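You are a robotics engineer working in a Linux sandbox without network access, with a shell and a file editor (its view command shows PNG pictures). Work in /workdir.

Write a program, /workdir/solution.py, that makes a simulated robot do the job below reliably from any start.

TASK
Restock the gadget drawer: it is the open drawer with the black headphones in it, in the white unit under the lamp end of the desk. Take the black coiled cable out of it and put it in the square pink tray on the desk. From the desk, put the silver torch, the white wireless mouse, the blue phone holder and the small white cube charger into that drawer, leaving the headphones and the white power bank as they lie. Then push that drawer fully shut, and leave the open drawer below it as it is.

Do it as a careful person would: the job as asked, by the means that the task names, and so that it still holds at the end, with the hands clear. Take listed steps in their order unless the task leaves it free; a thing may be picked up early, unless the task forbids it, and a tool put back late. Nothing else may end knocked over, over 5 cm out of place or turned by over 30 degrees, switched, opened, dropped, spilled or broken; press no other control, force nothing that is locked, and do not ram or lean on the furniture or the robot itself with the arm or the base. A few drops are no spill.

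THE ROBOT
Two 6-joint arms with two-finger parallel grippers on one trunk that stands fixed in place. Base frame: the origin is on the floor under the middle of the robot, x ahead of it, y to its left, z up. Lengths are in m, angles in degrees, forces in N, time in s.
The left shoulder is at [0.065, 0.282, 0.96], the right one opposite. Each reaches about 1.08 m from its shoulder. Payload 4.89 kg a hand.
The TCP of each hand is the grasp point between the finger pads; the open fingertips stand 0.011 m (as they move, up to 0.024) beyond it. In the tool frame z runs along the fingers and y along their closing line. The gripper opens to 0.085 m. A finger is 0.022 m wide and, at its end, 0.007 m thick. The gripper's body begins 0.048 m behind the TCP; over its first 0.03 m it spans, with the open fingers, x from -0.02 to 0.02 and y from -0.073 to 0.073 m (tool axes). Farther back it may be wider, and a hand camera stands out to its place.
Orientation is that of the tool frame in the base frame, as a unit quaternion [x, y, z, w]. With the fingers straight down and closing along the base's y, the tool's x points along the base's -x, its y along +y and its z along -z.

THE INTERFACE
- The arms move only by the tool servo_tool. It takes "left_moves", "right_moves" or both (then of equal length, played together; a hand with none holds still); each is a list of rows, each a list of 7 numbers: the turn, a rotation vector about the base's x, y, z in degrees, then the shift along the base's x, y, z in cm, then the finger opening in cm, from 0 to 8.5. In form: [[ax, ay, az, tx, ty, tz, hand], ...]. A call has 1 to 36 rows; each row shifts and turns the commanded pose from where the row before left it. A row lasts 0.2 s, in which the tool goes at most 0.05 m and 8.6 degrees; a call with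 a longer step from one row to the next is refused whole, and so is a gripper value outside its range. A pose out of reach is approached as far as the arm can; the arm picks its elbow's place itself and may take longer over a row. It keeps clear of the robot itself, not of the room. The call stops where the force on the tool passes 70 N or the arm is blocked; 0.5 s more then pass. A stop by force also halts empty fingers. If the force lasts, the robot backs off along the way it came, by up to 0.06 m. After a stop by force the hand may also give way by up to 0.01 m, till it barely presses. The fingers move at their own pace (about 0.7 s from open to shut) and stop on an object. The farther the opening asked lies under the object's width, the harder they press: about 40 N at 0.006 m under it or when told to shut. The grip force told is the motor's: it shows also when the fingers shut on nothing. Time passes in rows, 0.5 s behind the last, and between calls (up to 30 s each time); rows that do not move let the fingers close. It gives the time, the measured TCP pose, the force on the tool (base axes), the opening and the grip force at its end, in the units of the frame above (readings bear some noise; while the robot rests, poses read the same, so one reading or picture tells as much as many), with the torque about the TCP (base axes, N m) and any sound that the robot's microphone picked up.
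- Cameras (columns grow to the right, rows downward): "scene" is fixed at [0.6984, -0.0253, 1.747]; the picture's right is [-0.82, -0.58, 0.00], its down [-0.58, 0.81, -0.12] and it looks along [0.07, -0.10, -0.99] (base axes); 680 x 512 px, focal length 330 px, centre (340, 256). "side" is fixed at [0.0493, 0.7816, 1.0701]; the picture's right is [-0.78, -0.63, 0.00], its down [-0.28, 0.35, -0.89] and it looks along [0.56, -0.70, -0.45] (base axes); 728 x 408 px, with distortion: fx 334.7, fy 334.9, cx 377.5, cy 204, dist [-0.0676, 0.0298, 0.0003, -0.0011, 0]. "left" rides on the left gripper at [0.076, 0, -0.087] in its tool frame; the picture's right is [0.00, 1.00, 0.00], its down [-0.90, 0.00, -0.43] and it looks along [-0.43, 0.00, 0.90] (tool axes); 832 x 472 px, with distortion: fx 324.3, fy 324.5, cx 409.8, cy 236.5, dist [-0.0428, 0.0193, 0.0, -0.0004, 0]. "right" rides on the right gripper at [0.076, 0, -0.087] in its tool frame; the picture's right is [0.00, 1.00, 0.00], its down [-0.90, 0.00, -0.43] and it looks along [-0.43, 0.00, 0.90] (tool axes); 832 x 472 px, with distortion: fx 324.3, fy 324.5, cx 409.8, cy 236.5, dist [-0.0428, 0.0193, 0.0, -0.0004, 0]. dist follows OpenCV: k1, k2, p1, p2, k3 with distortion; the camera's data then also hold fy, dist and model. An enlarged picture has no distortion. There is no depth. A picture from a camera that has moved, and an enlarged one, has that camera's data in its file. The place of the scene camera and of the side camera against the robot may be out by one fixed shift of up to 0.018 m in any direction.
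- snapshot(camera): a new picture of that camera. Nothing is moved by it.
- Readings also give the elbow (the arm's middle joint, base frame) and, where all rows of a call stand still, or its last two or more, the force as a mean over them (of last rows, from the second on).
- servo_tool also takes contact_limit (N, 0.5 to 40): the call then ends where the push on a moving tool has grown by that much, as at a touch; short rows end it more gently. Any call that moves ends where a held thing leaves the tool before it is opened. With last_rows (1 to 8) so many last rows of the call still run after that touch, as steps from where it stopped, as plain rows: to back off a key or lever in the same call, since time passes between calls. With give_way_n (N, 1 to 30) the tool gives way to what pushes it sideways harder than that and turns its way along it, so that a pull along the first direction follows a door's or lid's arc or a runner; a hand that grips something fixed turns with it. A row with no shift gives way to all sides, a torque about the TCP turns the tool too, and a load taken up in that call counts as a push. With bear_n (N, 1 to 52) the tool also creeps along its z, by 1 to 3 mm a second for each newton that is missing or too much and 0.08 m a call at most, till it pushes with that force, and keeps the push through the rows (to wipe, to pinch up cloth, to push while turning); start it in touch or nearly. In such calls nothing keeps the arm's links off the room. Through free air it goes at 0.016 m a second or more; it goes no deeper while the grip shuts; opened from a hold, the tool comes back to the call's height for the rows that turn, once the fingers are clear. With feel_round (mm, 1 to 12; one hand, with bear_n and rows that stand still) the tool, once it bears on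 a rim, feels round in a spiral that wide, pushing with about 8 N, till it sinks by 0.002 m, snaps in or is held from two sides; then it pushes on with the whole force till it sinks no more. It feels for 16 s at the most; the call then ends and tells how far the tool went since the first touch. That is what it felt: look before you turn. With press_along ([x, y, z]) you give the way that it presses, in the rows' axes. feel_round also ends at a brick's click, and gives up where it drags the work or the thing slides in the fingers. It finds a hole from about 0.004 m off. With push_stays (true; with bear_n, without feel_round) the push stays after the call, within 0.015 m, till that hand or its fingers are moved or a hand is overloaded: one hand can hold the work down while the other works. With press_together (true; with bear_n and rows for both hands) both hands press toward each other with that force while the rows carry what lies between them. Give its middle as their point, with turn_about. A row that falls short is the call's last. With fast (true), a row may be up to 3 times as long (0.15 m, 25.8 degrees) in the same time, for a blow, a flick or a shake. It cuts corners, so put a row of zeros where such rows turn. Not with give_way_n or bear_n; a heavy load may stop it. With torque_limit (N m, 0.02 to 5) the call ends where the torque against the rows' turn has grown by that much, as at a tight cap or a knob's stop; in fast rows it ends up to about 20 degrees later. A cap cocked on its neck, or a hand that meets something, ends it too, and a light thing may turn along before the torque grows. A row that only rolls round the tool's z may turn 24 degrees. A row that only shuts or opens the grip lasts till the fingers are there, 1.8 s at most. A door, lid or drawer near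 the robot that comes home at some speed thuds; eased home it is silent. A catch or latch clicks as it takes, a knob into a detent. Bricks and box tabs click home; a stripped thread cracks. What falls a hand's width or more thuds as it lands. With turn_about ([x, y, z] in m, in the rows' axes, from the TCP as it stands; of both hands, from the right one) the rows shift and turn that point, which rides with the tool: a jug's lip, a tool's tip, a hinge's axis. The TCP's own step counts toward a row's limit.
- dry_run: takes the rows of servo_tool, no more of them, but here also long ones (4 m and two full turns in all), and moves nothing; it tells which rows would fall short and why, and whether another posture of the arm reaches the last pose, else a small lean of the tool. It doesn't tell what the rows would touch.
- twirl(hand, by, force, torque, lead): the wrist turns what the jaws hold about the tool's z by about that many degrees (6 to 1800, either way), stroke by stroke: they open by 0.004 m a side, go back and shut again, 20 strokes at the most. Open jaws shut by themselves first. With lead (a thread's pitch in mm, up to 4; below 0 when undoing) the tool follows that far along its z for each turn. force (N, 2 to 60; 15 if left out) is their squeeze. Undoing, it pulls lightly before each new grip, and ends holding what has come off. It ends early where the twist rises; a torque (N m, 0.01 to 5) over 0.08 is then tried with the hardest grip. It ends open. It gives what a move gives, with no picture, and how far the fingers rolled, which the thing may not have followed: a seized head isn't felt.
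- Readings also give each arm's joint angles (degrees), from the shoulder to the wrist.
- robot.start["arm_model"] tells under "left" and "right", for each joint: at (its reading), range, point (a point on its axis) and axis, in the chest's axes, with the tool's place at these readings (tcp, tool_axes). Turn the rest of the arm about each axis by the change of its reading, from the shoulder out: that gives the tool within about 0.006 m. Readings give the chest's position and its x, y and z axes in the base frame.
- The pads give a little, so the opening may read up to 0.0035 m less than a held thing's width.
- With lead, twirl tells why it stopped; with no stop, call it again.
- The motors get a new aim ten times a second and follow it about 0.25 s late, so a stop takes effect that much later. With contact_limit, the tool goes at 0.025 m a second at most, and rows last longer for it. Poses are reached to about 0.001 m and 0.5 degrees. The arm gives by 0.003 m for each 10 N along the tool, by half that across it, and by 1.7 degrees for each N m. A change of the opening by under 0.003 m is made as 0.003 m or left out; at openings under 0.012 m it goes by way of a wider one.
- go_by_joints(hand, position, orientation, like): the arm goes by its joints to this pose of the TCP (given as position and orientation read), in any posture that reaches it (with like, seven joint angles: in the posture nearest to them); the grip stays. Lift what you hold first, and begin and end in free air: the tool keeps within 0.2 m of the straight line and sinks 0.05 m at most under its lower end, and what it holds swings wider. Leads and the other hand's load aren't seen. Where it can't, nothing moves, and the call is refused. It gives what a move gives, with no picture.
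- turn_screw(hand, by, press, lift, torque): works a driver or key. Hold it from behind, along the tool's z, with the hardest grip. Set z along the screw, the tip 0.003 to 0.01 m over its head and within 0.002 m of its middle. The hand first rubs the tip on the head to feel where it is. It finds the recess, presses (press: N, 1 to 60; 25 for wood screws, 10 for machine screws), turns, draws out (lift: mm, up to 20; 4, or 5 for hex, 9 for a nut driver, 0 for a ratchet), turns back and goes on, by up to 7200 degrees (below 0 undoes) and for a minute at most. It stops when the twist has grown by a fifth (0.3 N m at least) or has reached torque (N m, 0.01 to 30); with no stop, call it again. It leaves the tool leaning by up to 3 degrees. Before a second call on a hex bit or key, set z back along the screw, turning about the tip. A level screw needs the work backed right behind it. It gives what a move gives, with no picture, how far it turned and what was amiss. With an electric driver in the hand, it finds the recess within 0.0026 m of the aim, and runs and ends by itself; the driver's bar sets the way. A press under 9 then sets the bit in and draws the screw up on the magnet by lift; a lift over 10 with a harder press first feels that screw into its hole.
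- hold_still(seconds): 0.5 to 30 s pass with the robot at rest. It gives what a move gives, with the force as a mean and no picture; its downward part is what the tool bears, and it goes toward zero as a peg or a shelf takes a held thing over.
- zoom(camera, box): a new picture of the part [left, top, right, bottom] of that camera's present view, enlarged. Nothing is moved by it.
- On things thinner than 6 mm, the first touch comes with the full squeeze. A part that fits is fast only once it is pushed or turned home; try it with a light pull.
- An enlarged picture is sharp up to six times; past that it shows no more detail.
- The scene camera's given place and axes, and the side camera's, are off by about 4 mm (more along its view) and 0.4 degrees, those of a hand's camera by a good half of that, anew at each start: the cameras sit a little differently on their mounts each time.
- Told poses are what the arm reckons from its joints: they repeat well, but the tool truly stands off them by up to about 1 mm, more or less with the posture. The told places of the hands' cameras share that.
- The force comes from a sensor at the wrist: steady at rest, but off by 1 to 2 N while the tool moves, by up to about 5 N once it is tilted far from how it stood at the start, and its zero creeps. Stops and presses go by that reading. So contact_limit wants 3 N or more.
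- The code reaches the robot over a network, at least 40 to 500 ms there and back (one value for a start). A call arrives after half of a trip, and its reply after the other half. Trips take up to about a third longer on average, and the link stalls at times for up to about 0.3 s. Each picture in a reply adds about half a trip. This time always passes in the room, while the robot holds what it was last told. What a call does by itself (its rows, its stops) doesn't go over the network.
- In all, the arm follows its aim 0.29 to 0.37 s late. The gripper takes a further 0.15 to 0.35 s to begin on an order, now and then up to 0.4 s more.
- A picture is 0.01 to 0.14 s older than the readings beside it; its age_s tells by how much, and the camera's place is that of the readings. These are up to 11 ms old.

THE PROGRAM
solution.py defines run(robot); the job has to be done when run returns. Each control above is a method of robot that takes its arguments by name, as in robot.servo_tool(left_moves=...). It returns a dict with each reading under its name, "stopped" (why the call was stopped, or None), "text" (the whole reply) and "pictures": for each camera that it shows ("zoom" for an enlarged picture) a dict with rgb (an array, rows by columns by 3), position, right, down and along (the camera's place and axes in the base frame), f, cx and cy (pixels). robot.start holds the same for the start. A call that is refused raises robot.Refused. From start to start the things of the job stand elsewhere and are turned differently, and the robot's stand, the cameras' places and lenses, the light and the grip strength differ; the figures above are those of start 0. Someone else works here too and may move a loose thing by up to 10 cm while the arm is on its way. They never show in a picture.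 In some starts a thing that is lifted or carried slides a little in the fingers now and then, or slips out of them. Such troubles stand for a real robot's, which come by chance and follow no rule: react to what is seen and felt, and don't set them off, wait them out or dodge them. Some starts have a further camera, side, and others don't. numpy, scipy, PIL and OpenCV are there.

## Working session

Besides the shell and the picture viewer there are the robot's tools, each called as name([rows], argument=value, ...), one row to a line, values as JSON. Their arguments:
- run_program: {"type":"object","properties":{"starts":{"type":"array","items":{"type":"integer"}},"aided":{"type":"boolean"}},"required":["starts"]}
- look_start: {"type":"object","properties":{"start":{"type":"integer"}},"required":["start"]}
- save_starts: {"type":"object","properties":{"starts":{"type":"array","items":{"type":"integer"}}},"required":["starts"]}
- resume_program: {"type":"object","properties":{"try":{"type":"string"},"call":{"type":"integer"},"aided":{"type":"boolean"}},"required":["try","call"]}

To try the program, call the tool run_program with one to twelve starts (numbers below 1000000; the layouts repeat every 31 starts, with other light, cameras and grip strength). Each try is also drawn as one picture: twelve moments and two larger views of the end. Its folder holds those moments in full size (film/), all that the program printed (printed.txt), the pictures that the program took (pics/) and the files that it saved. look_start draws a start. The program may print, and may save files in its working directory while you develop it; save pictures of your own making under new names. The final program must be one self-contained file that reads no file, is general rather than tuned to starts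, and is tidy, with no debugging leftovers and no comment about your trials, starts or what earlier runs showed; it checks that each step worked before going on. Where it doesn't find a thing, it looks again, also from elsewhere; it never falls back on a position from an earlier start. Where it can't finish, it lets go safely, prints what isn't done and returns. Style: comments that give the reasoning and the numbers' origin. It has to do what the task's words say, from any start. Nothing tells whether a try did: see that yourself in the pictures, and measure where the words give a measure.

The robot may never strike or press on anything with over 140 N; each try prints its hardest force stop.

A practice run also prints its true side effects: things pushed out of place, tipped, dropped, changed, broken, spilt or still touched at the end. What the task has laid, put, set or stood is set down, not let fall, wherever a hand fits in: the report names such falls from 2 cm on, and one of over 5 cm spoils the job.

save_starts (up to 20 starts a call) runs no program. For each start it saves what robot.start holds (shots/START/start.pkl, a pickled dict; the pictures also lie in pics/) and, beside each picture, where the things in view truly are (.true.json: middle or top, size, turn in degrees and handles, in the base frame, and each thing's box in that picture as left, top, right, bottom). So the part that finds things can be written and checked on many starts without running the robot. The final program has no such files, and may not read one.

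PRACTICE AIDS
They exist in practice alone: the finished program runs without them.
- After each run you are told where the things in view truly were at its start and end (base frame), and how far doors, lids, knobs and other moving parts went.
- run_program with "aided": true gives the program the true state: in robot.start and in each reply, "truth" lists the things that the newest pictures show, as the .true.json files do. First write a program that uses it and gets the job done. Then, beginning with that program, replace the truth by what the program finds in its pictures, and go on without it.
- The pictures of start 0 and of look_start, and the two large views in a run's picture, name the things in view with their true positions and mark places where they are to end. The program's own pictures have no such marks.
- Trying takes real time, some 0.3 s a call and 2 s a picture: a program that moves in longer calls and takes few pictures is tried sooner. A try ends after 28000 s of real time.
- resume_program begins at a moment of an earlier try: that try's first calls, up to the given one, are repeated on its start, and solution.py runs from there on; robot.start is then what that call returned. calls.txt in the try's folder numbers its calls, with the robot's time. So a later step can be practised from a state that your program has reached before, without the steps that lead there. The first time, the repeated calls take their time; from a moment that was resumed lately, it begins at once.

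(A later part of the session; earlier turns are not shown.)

View /workdir/v/a.png

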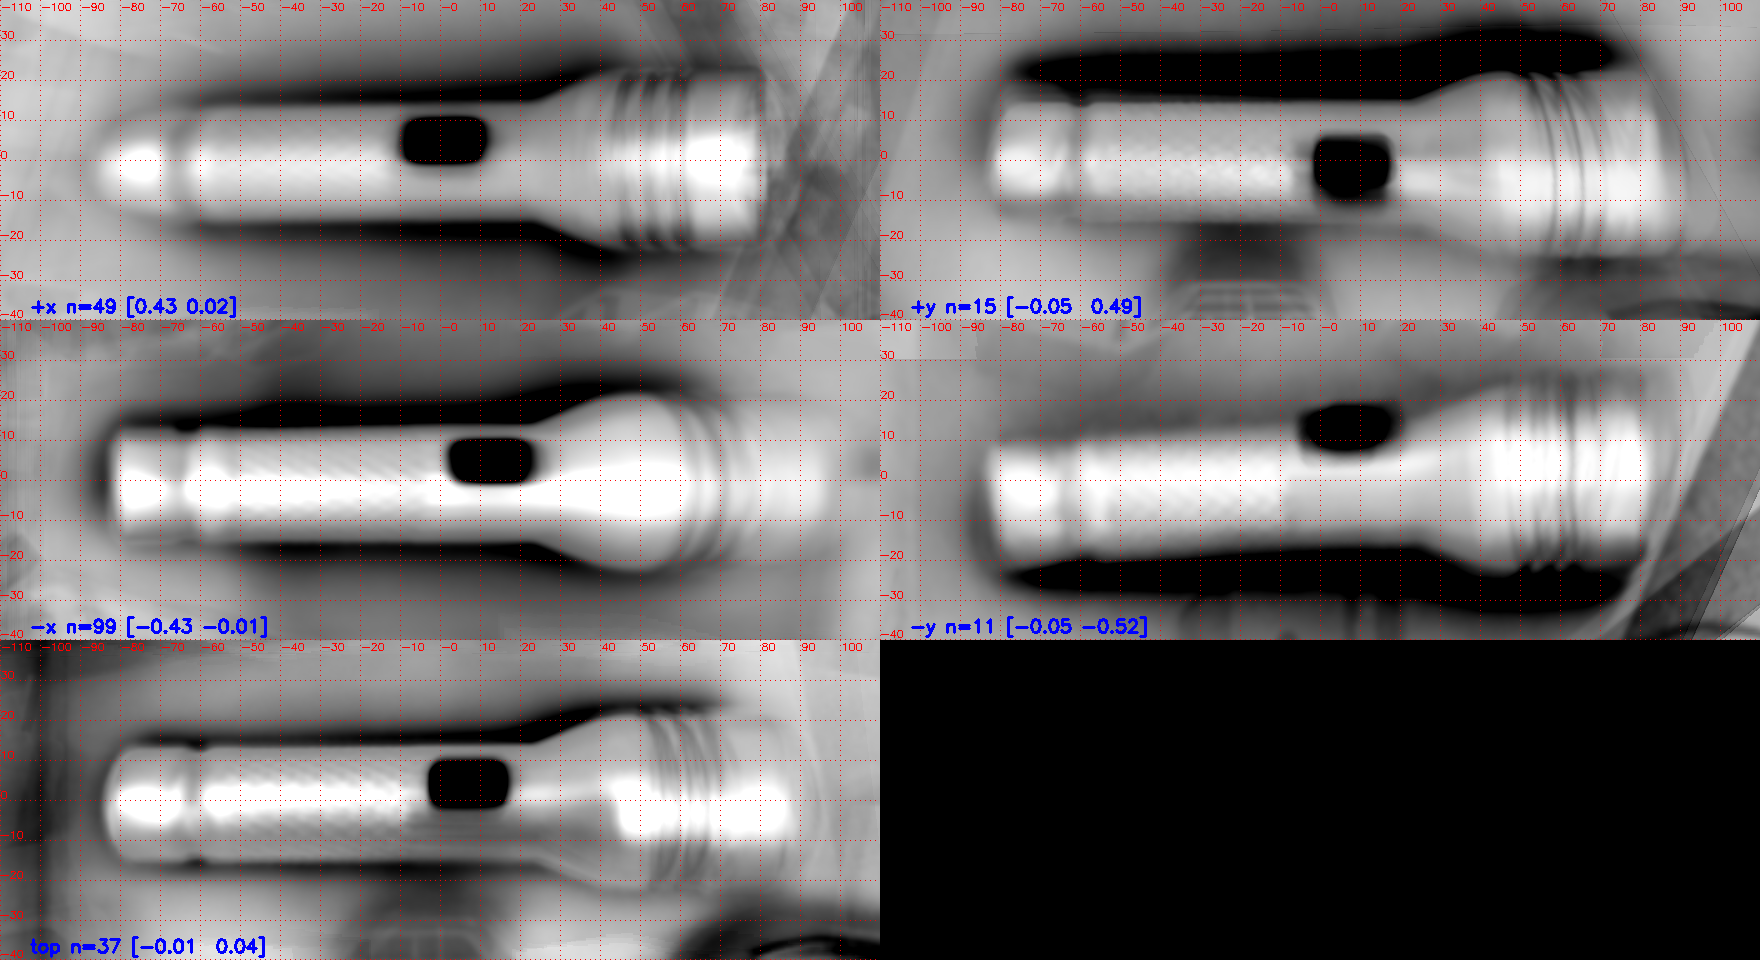

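View /workdir/v/b.png

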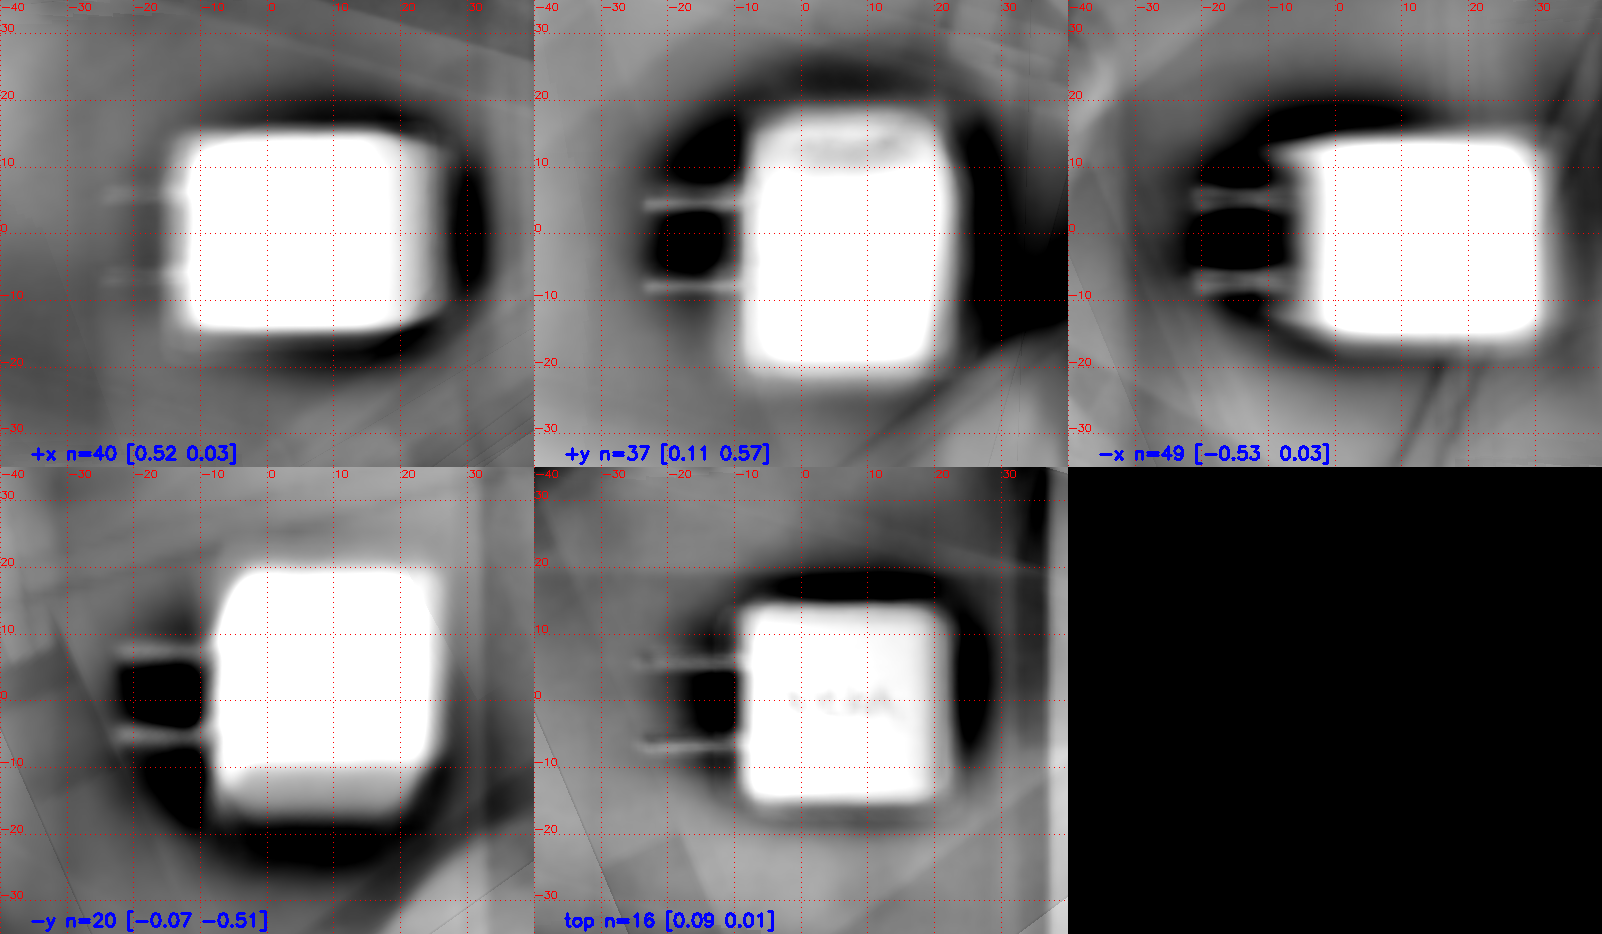

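```bash
cd /workdir; ls; ls dev; wc -l dev/*.py; cat dev/p1_core.py
```

```text
dev
pics
runs
shots
solution.py
start0
v
aid.py
base_explore.py
build.py
ds.py
mont.py
p1_core.py
p2_vision.py
p2a.py
p2b.py
p3_plan.py
p4_job.py
show.py
summ.py
summ2.py
t1.py
t2.py
t2r.py
t3.py
t_cal.py
t_dbg.py
t_ik.py
t_plan.py
t_push.py
u.py
vt.py
  125 dev/aid.py
   29 dev/base_explore.py
    7 dev/build.py
   19 dev/ds.py
   15 dev/mont.py
  389 dev/p1_core.py
   16 dev/p2_vision.py
  247 dev/p2a.py
  113 dev/p2b.py
  256 dev/p3_plan.py
  312 dev/p4_job.py
   12 dev/show.py
   18 dev/summ.py
   19 dev/summ2.py
   18 dev/t1.py
   16 dev/t2.py
   11 dev/t2r.py
   21 dev/t3.py
   45 dev/t_cal.py
   13 dev/t_dbg.py
    8 dev/t_ik.py
   34 dev/t_plan.py
   11 dev/t_push.py
   50 dev/u.py
   40 dev/vt.py
 1844 total
import itertools
from dataclasses import dataclass, field

import cv2
import numpy as np
from scipy.spatial.transform import Rotation

# ----------------------------------------------------------------------------------------------
# Sizes of the furniture, in metres. Where it stands is found in the pictures at every start.
# The drawer's frame has its origin in the middle of the front's outer face, x into the unit.
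# ----------------------------------------------------------------------------------------------
DESK_Z = 0.734
DRAWER_Z = 0.287              # the drawer's floor
WALL_Z = 0.412                # top of its side walls
FRONT_Z = 0.430               # top of its front, beside the grip notch
FRONT_THICK = 0.016
INNER_HALF, OUTER_HALF, FRONT_HALF = 0.145, 0.157, 0.159
OVERHANG = 0.010              # of the desk's edge over the fronts of shut drawers
TRAY_HALF = np.array([0.075, 0.065])
TRAY_HEIGHT, TRAY_WALL, TRAY_FLOOR = 0.030, 0.004, 0.004


class Stuck(Exception):
    """A step cannot be done from the present state."""


class Lost(Stuck):
    """A thing is seen nowhere."""


# ----------------------------------------------------------------------------------------------
# Geometry. A pose is (x, y, z of the surface under the thing, yaw); a stance of a hand is
# (x, y, z, yaw, pitch, roll) with zero angles for fingers down and the camera on the robot's
# side. Pitch turns about the closing line, so it keeps both pads flat on an upright side.
# ----------------------------------------------------------------------------------------------
FINGERS_DOWN = np.diag([-1.0, 1.0, -1.0])


def wrap(angle, period=360.0):
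    return (angle + period / 2) % period - period / 2


def turned(xy, yaw):
    c, s = np.cos(np.radians(yaw)), np.sin(np.radians(yaw))
    xy = np.asarray(xy, float)
    return np.stack([c * xy[..., 0] - s * xy[..., 1], s * xy[..., 0] + c * xy[..., 1]], -1)


def to_world(pose, xy):
    pose = np.asarray(pose, float)
    return pose[..., :2] + turned(xy, pose[..., 3])


def to_local(pose, xy):
    return turned(np.asarray(xy, float)[..., :2] - pose[:2], -pose[3])


def at_height(xy, z):
    xy = np.asarray(xy, float)
    return np.concatenate([xy, np.broadcast_to(z, xy.shape[:-1])[..., None]], -1)


def rectangle(x0, x1, y0, y1):
    return np.array([[x0, y0], [x1, y0], [x1, y1], [x0, y1]], float)


def circle(x, y, radius, count=16):
    return np.array([x, y]) + turned([radius, 0.0], np.arange(count) * 360.0 / count)


def along_outline(corners, spacing):
    """Evenly spaced points round a polygon."""
    closed = np.vstack([corners, corners[:1]])
    length = np.r_[0, np.cumsum(np.linalg.norm(np.diff(closed, axis=0), axis=1))]
    at = np.linspace(0, length[-1], max(8, int(length[-1] / spacing)), endpoint=False)
    return np.stack([np.interp(at, length, column) for column in closed.T], -1)


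def grid(*ranges):
    return np.stack(np.meshgrid(*ranges, indexing="ij"), -1).reshape(-1, len(ranges))


def tool_axes(stance):
    angles = np.asarray(stance, float)[..., 3:] * [1, -1, 1]
    matrices = Rotation.from_euler("ZYX", angles.reshape(-1, 3), degrees=True).as_matrix()
    return (matrices @ FINGERS_DOWN).reshape(angles.shape[:-1] + (3, 3))


def raised(stance, by):
    return stance + np.array([0, 0, by, 0, 0, 0])


def backed(stance, by):
    """The stance drawn back along the fingers."""
    stance = np.array(stance, float)
    stance[..., :3] -= np.asarray(by)[..., None] * tool_axes(stance)[..., 2]
    return stance


def tip_reach(opening):
    """How far the fingertips stand beyond the TCP: they swing forward on their links."""
    return np.interp(opening, [0, 0.035, 0.06, 0.085], [0.024, 0.023, 0.019, 0.011])


def hand_balls(opening):
    """The hand's outer shape as rows of x, y, z, radius in the tool frame."""
    tip, half = tip_reach(opening), opening / 2
    link_y, link_z = 0.061 + 0.15 * opening, -0.058 - 0.25 * opening
    balls = []
    for side in (-1, 1):
        for x in (-0.011, 0.0, 0.011):
            balls += [[x, side * half, tip, 0], [x, side * (half + 0.007), tip, 0],
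                      [x, side * (half + 0.013), tip - 0.006, 0]]
        for x in (-0.017, 0.0, 0.017):
            balls += [[x, side * (half + 0.032), tip - 0.043, 0], [x, side * link_y, link_z, 0]]
        # The camera stands out on one side of the gripper, a socket on the other.
        balls += [[x, side * 0.015, z, 0] for x, z in
                  [(0.066, -0.095), (0.089, -0.083), (0.101, -0.104), (-0.053, -0.084),
                   (0.02, -0.048), (-0.02, -0.048), (0.04, -0.078), (-0.04, -0.078)]]
    balls += [[0, 0, z, 0.04] for z in (-0.118, -0.15, -0.18, -0.21, -0.25, -0.28)]
    return np.array(balls)


# ----------------------------------------------------------------------------------------------
# The things. Outlines are in each thing's own frame, x along its length.
# ----------------------------------------------------------------------------------------------
@dataclass
class Hold:
    """One way to take a thing: the point between the pads and the hand's yaw on the thing."""
    point: tuple
    turn: float
    width: float
    cost: float = 0.0


@dataclass
class Thing:
    title: str
    outline: np.ndarray
    height: float
    holds: list = field(default_factory=list)
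    slot: tuple = None        # where it is best laid, along the drawer, in the drawer's frame
    most_roll: float = 0.0    # of the hand, with the upper fingertip still low on its side


COIL_X, COIL_OUTER, COIL_INNER = -0.0215, 0.035, 0.0255
CABLE, TORCH, MOUSE, HOLDER, CHARGER = "cable", "torch", "mouse", "holder", "charger"
TRAY, HEADPHONES, POWER_BANK, MUG, BOTTLE = "tray", "headphones", "power bank", "mug", "bottle"
GADGETS = (TORCH, MOUSE, HOLDER, CHARGER)


def mirrored(half_outline):
    """A whole outline, anticlockwise, from its left half listed from back to front."""
    half_outline = np.array(half_outline, float)
    return np.vstack([half_outline * [1, -1], half_outline[::-1]])


THINGS = {
    # The coil is pinched by its wall, one finger inside: that needs little room in a corner.
    CABLE: Thing("black coiled cable",
                 np.vstack([circle(COIL_X, 0, COIL_OUTER + 0.002)[2:-1],
                            [[0.067, -0.018], [0.067, 0.019]]]), 0.014,
                 [Hold((*(turned([0.030, 0], at) + [COIL_X, 0]), 0.008), at + 90, 0.013,
                       0.3 * abs(at) / 90 + 0.5 * (abs(at) == 60))
                  for at in (60, 90, 120, 150, 180, -150, -120, -90, -60)]),
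    TORCH: Thing("silver torch",
                 mirrored([[-0.084, 0.015], [0.022, 0.015], [0.048, 0.022], [0.084, 0.022]]), 0.044,
                 [Hold((0, 0, 0.022), 0, 0.030), Hold((-0.015, 0, 0.022), 0, 0.030, 1.5),
                  Hold((-0.035, 0, 0.022), 0, 0.030, 6.0)],
                 (0.125, 0.066), 21),
    MOUSE: Thing("white wireless mouse",
                 mirrored([[-0.053, 0.010], [-0.042, 0.024], [-0.020, 0.032], [0.036, 0.029],
                           [0.053, 0.017]]), 0.035,
                 [Hold((x, 0, 0.015), 0, 0.060, cost) for x, cost in [(-0.004, 0), (0.010, 2),
                                                                      (0.024, 5), (-0.018, 4)]],
                 (0.238, 0.0), 14),
    HOLDER: Thing("blue phone holder",
                  mirrored([[-0.0295, 0.009], [-0.017, 0.023], [0.017, 0.023], [0.0295, 0.009]]),
                  0.023,
                  [Hold((0, 0, 0.012), 0, 0.046), Hold((0, 0, 0.012), 90, 0.059, 0.6)],
                  (0.125, 0.004), 7),
    CHARGER: Thing("small white cube charger",
                   mirrored([[-0.0225, 0.007], [-0.0075, 0.014], [0.0225, 0.014]]), 0.026,
                   [Hold((0.0075, 0, 0.013), 0, 0.028), Hold((0, 0, 0.013), 90, 0.045, 2.5)],
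                   (0.235, -0.075), 14),
    TRAY: Thing("pink tray", rectangle(-1, 1, -1, 1) * TRAY_HALF, TRAY_HEIGHT),
    HEADPHONES: Thing("black headphones",
                      mirrored([[0.0, 0.0], [0.0, 0.048], [-0.092, 0.048], [-0.092, 0.083],
                                [0.04, 0.083], [0.092, 0.03]]), 0.075),
    POWER_BANK: Thing("white power bank", rectangle(-0.070, 0.070, -0.034, 0.034), 0.017),
    MUG: Thing("mug", circle(0, 0, 0.048), 0.097),
    BOTTLE: Thing("bottle", circle(0, 0, 0.040), 0.217),
}


# ----------------------------------------------------------------------------------------------
# Free space
# ----------------------------------------------------------------------------------------------
class HeightMap:
    """The room as seen from above: every cell is solid up to its height.

    Whatever is clear at one height is then clear above it too, so a hand that fits at the
    bottom of a vertical move fits all the way.
    """
    CELL = 0.002
    ORIGIN = np.array([0.1, -0.9])
    SHAPE = (650, 800)

    def __init__(self):
        self.height = np.full(self.SHAPE, DRAWER_Z, np.float32)      # no hand goes any lower
        self.levels = self.distances = None

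    def cells(self, xy):
        index = np.rint((xy[..., :2] - self.ORIGIN) / self.CELL).astype(int)
        return tuple(np.clip(index[..., k], 0, self.SHAPE[k] - 1) for k in (0, 1))

    def add_mask(self, mask, top):
        self.height[mask] = np.maximum(self.height[mask], top)

    def add(self, pose, outline, top):
        corners = (to_world(pose, outline) - self.ORIGIN)[:, ::-1] / self.CELL
        mask = np.zeros(self.SHAPE, np.uint8)
        cv2.fillPoly(mask, [np.rint(corners * 16).astype(np.int32)], 1, shift=4)
        self.add_mask(mask > 0, top)

    def clearance(self, points):
        """Sideways distance from each point to the nearest solid that reaches its height."""
        if self.levels is None:
            self.levels = np.unique(self.height)
            self.distances = np.stack(
                [cv2.distanceTransform((self.height < level).astype(np.uint8), cv2.DIST_L2, 5)
                 for level in self.levels] + [np.full(self.SHAPE, 1e3, np.float32)])
        level = np.searchsorted(self.levels, points[..., 2])
        return self.distances[(level, *self.cells(points))] * self.CELL


# ----------------------------------------------------------------------------------------------
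# One arm: its reach, and how it is moved
# ----------------------------------------------------------------------------------------------
class Arm:
    def __init__(self, name, link):
        self.name, self.link = name, link
        self.opening = 0.085
        model = link.robot.start["arm_model"][name]
        point, axis = np.array(model["point"]), np.array(model["axis"])
        across = axis[1]

        def in_plane(a, b):
            return np.linalg.norm(np.cross(a - b, across))

        self.shoulder = point[0] + link.robot.start["chest position"]
        self.upper, self.fore = in_plane(point[3], point[1]), in_plane(point[4], point[3])
        self.offset = (point[6] - point[0]) @ across
        self.wrist = abs((point[6] - point[5]) @ axis[5])
        self.tool = abs((np.array(model["tcp"]) - point[5]) @ axis[6])

    def reading(self, key):
        return self.link.state[f"{self.name}_{key}"]

    @property
    def stance(self):
        axes = Rotation.from_quat(self.reading("orientation")).as_matrix()
        angles = Rotation.from_matrix(axes @ FINGERS_DOWN).as_euler("ZYX", degrees=True)
        return self.unwound(np.r_[self.reading("position"), angles * [1, -1, 1]])

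    def posture(self, stances):
        """Solves the arm, elbow up as it starts, for an array of stances.

        Returns a cost that grows toward the end of its reach (infinite beyond it or a joint's
        range), balls round its wrist and forearm, and its heading.
        """
        axes = tool_axes(stances)
        fingers = axes[..., 2]
        centre = stances[..., :3] - self.tool * fingers
        x, y, _ = np.moveaxis(centre - self.shoulder, -1, 0)
        heading = np.arctan2(y, x) - np.arcsin(np.clip(self.offset / np.hypot(x, y), -1, 1))
        out = np.stack([np.cos(heading), np.sin(heading), 0 * heading], -1)
        across = np.cross([0, 0, 1], out)
        link = np.cross(fingers, across)
        link /= np.linalg.norm(link, axis=-1, keepdims=True)
        knuckle = centre - self.wrist * link
        wrist = knuckle - self.offset * across
        radial, rise = ((wrist - self.shoulder) * out).sum(-1), wrist[..., 2] - self.shoulder[2]
        cos_bend = ((radial ** 2 + rise ** 2 - self.upper ** 2 - self.fore ** 2)
                    / (2 * self.upper * self.fore))
        bend = np.arccos(np.clip(cos_bend, -1, 1))
        lift = np.arctan2(radial, rise) - np.arctan2(self.fore * np.sin(bend),
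                                                     self.upper + self.fore * np.cos(bend))
        elbow = self.shoulder + self.upper * (np.sin(lift)[..., None] * out
                                              + np.cos(lift)[..., None] * [0, 0, 1])
        flex = lift + bend + np.arctan2(link[..., 2], (link * out).sum(-1))
        spin = np.arccos(np.clip(-(axes[..., 0] * link).sum(-1), -1, 1))
        lift, bend, flex, spin = np.degrees([lift, bend, flex, spin])
        balls = np.stack([(centre + knuckle) / 2, knuckle, (knuckle + wrist) / 2, wrist,
                          0.75 * wrist + 0.25 * elbow, (wrist + elbow) / 2, elbow], -2)
        # The limits keep some degrees off the ends of the joints' ranges, and the wrist off the
        # plate that the arms stand on.
        at_plate = ((balls[..., 0] < np.interp(balls[..., 2], [0.64, 0.70], [0.16, 0.235]))
                    & (abs(balls[..., 2] - 0.78) < 0.135))
        fits = ((bend > 11) & (bend < 158) & (lift < 109) & (flex < 255) & (spin < 168)
                & ~at_plate[..., :4].any(-1))
        cost = (np.maximum(0, 32 - bend) / 10) ** 2 + (np.maximum(0, spin - 100) / 60) ** 2
        return np.where(fits, cost, np.inf), balls, np.degrees(heading)

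    def unwound(self, stance):
        """The same stance with the yaw that the last joint reaches without passing its stop."""
        heading = self.posture(stance)[2]
        stance = stance.copy()
        stance[..., 3] = heading + wrap(stance[..., 3] - heading)
        return stance

    def room(self, world, stances, opening, load=None, headroom=0.002):
        """Cost of the postures, and the least clearance of hand, wrist and load in each."""
        cost, links, _ = self.posture(stances)
        room = np.zeros(cost.shape)
        fits = np.isfinite(cost)
        balls = hand_balls(opening)
        if load is not None:
            balls = np.vstack([balls, np.c_[load, np.zeros(len(load))]])
        chosen = stances[fits]
        points = chosen[:, None, :3] + balls[:, :3] @ np.swapaxes(tool_axes(chosen), -1, -2)
        points = np.concatenate([points, links[fits]], 1)
        radius = np.r_[balls[:, 3], np.full(links.shape[-2], 0.06)]
        points[..., 2] -= radius + headroom
        room[fits] = (world.clearance(points) - radius).min(-1, initial=1.0)
        return cost, room

    def rows(self, path, step):
        """Rows for servo_tool through the stances of a path, easing in and out of each leg."""
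        stances = [path[0]]
        for a, b in zip(path, path[1:]):
            size = max(np.linalg.norm(b[:3] - a[:3]) / step, np.abs(b[3:] - a[3:]).sum() / 8.0)
            if size > 0.02:
                ramp = [0.4] if size > 1.5 else []
                count = max(1, int(np.ceil(size - 2 * sum(ramp))))
                share = np.cumsum(ramp + [1.0] * count + ramp)
                stances += [a + (b - a) * part for part in share / share[-1]]
        stances = np.array(stances if len(stances) > 1 else stances * 2)
        axes = tool_axes(stances)
        turns = Rotation.from_matrix(axes[1:] @ np.swapaxes(axes[:-1], 1, 2))
        return np.c_[turns.as_rotvec(degrees=True), np.diff(stances[:, :3], axis=0) * 100,
                     np.full(len(turns), self.opening * 100)].tolist()

    def can_follow(self, path):
        """Asks the robot itself, which knows its own body better than the model above."""
        rows = self.rows(path, 0.045)
        if len(rows) > 36:
            rows = self.merged(rows, -(-len(rows) // 36))
        reply = self.link.robot.dry_run(**{f"{self.name}_moves": rows})
        return "fall short" not in reply["text"]

    @staticmethod
    def merged(rows, count):
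        result = []
        for first in range(0, len(rows), count):
            part = np.array(rows[first:first + count])
            turn = Rotation.identity()
            for row in part:
                turn = Rotation.from_rotvec(row[:3], degrees=True) * turn
            result.append([*turn.as_rotvec(degrees=True), *part[:, 3:6].sum(0), part[-1, 6]])
        return np.array(result).tolist()

    def follow(self, path, step=0.045, **options):
        """Moves through the stances. False if the robot stopped or fell short on the way."""
        rows = self.rows([self.stance] + [self.unwound(stance) for stance in path], step)
        for first in range(0, len(rows), 36):
            reply = self.link.servo(**{f"{self.name}_moves": rows[first:first + 36]}, **options)
            if reply["stopped"] or "out of reach" in reply["text"]:
                return False
        return True

    def set_opening(self, opening):
        self.opening = float(np.clip(opening, 0, 0.085))
        self.link.servo(**{f"{self.name}_moves": [[0, 0, 0, 0, 0, 0, self.opening * 100]]})

    def grips(self):
        """Whether something keeps the fingers from the opening that they were told."""
        return self.reading("gripper_width") > self.opening + 0.003


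class Link:
    """The robot, with its latest readings."""

    def __init__(self, robot):
        self.robot, self.state = robot, robot.start

    def servo(self, **arguments):
        self.state = self.robot.servo_tool(**arguments)
        return self.state
```

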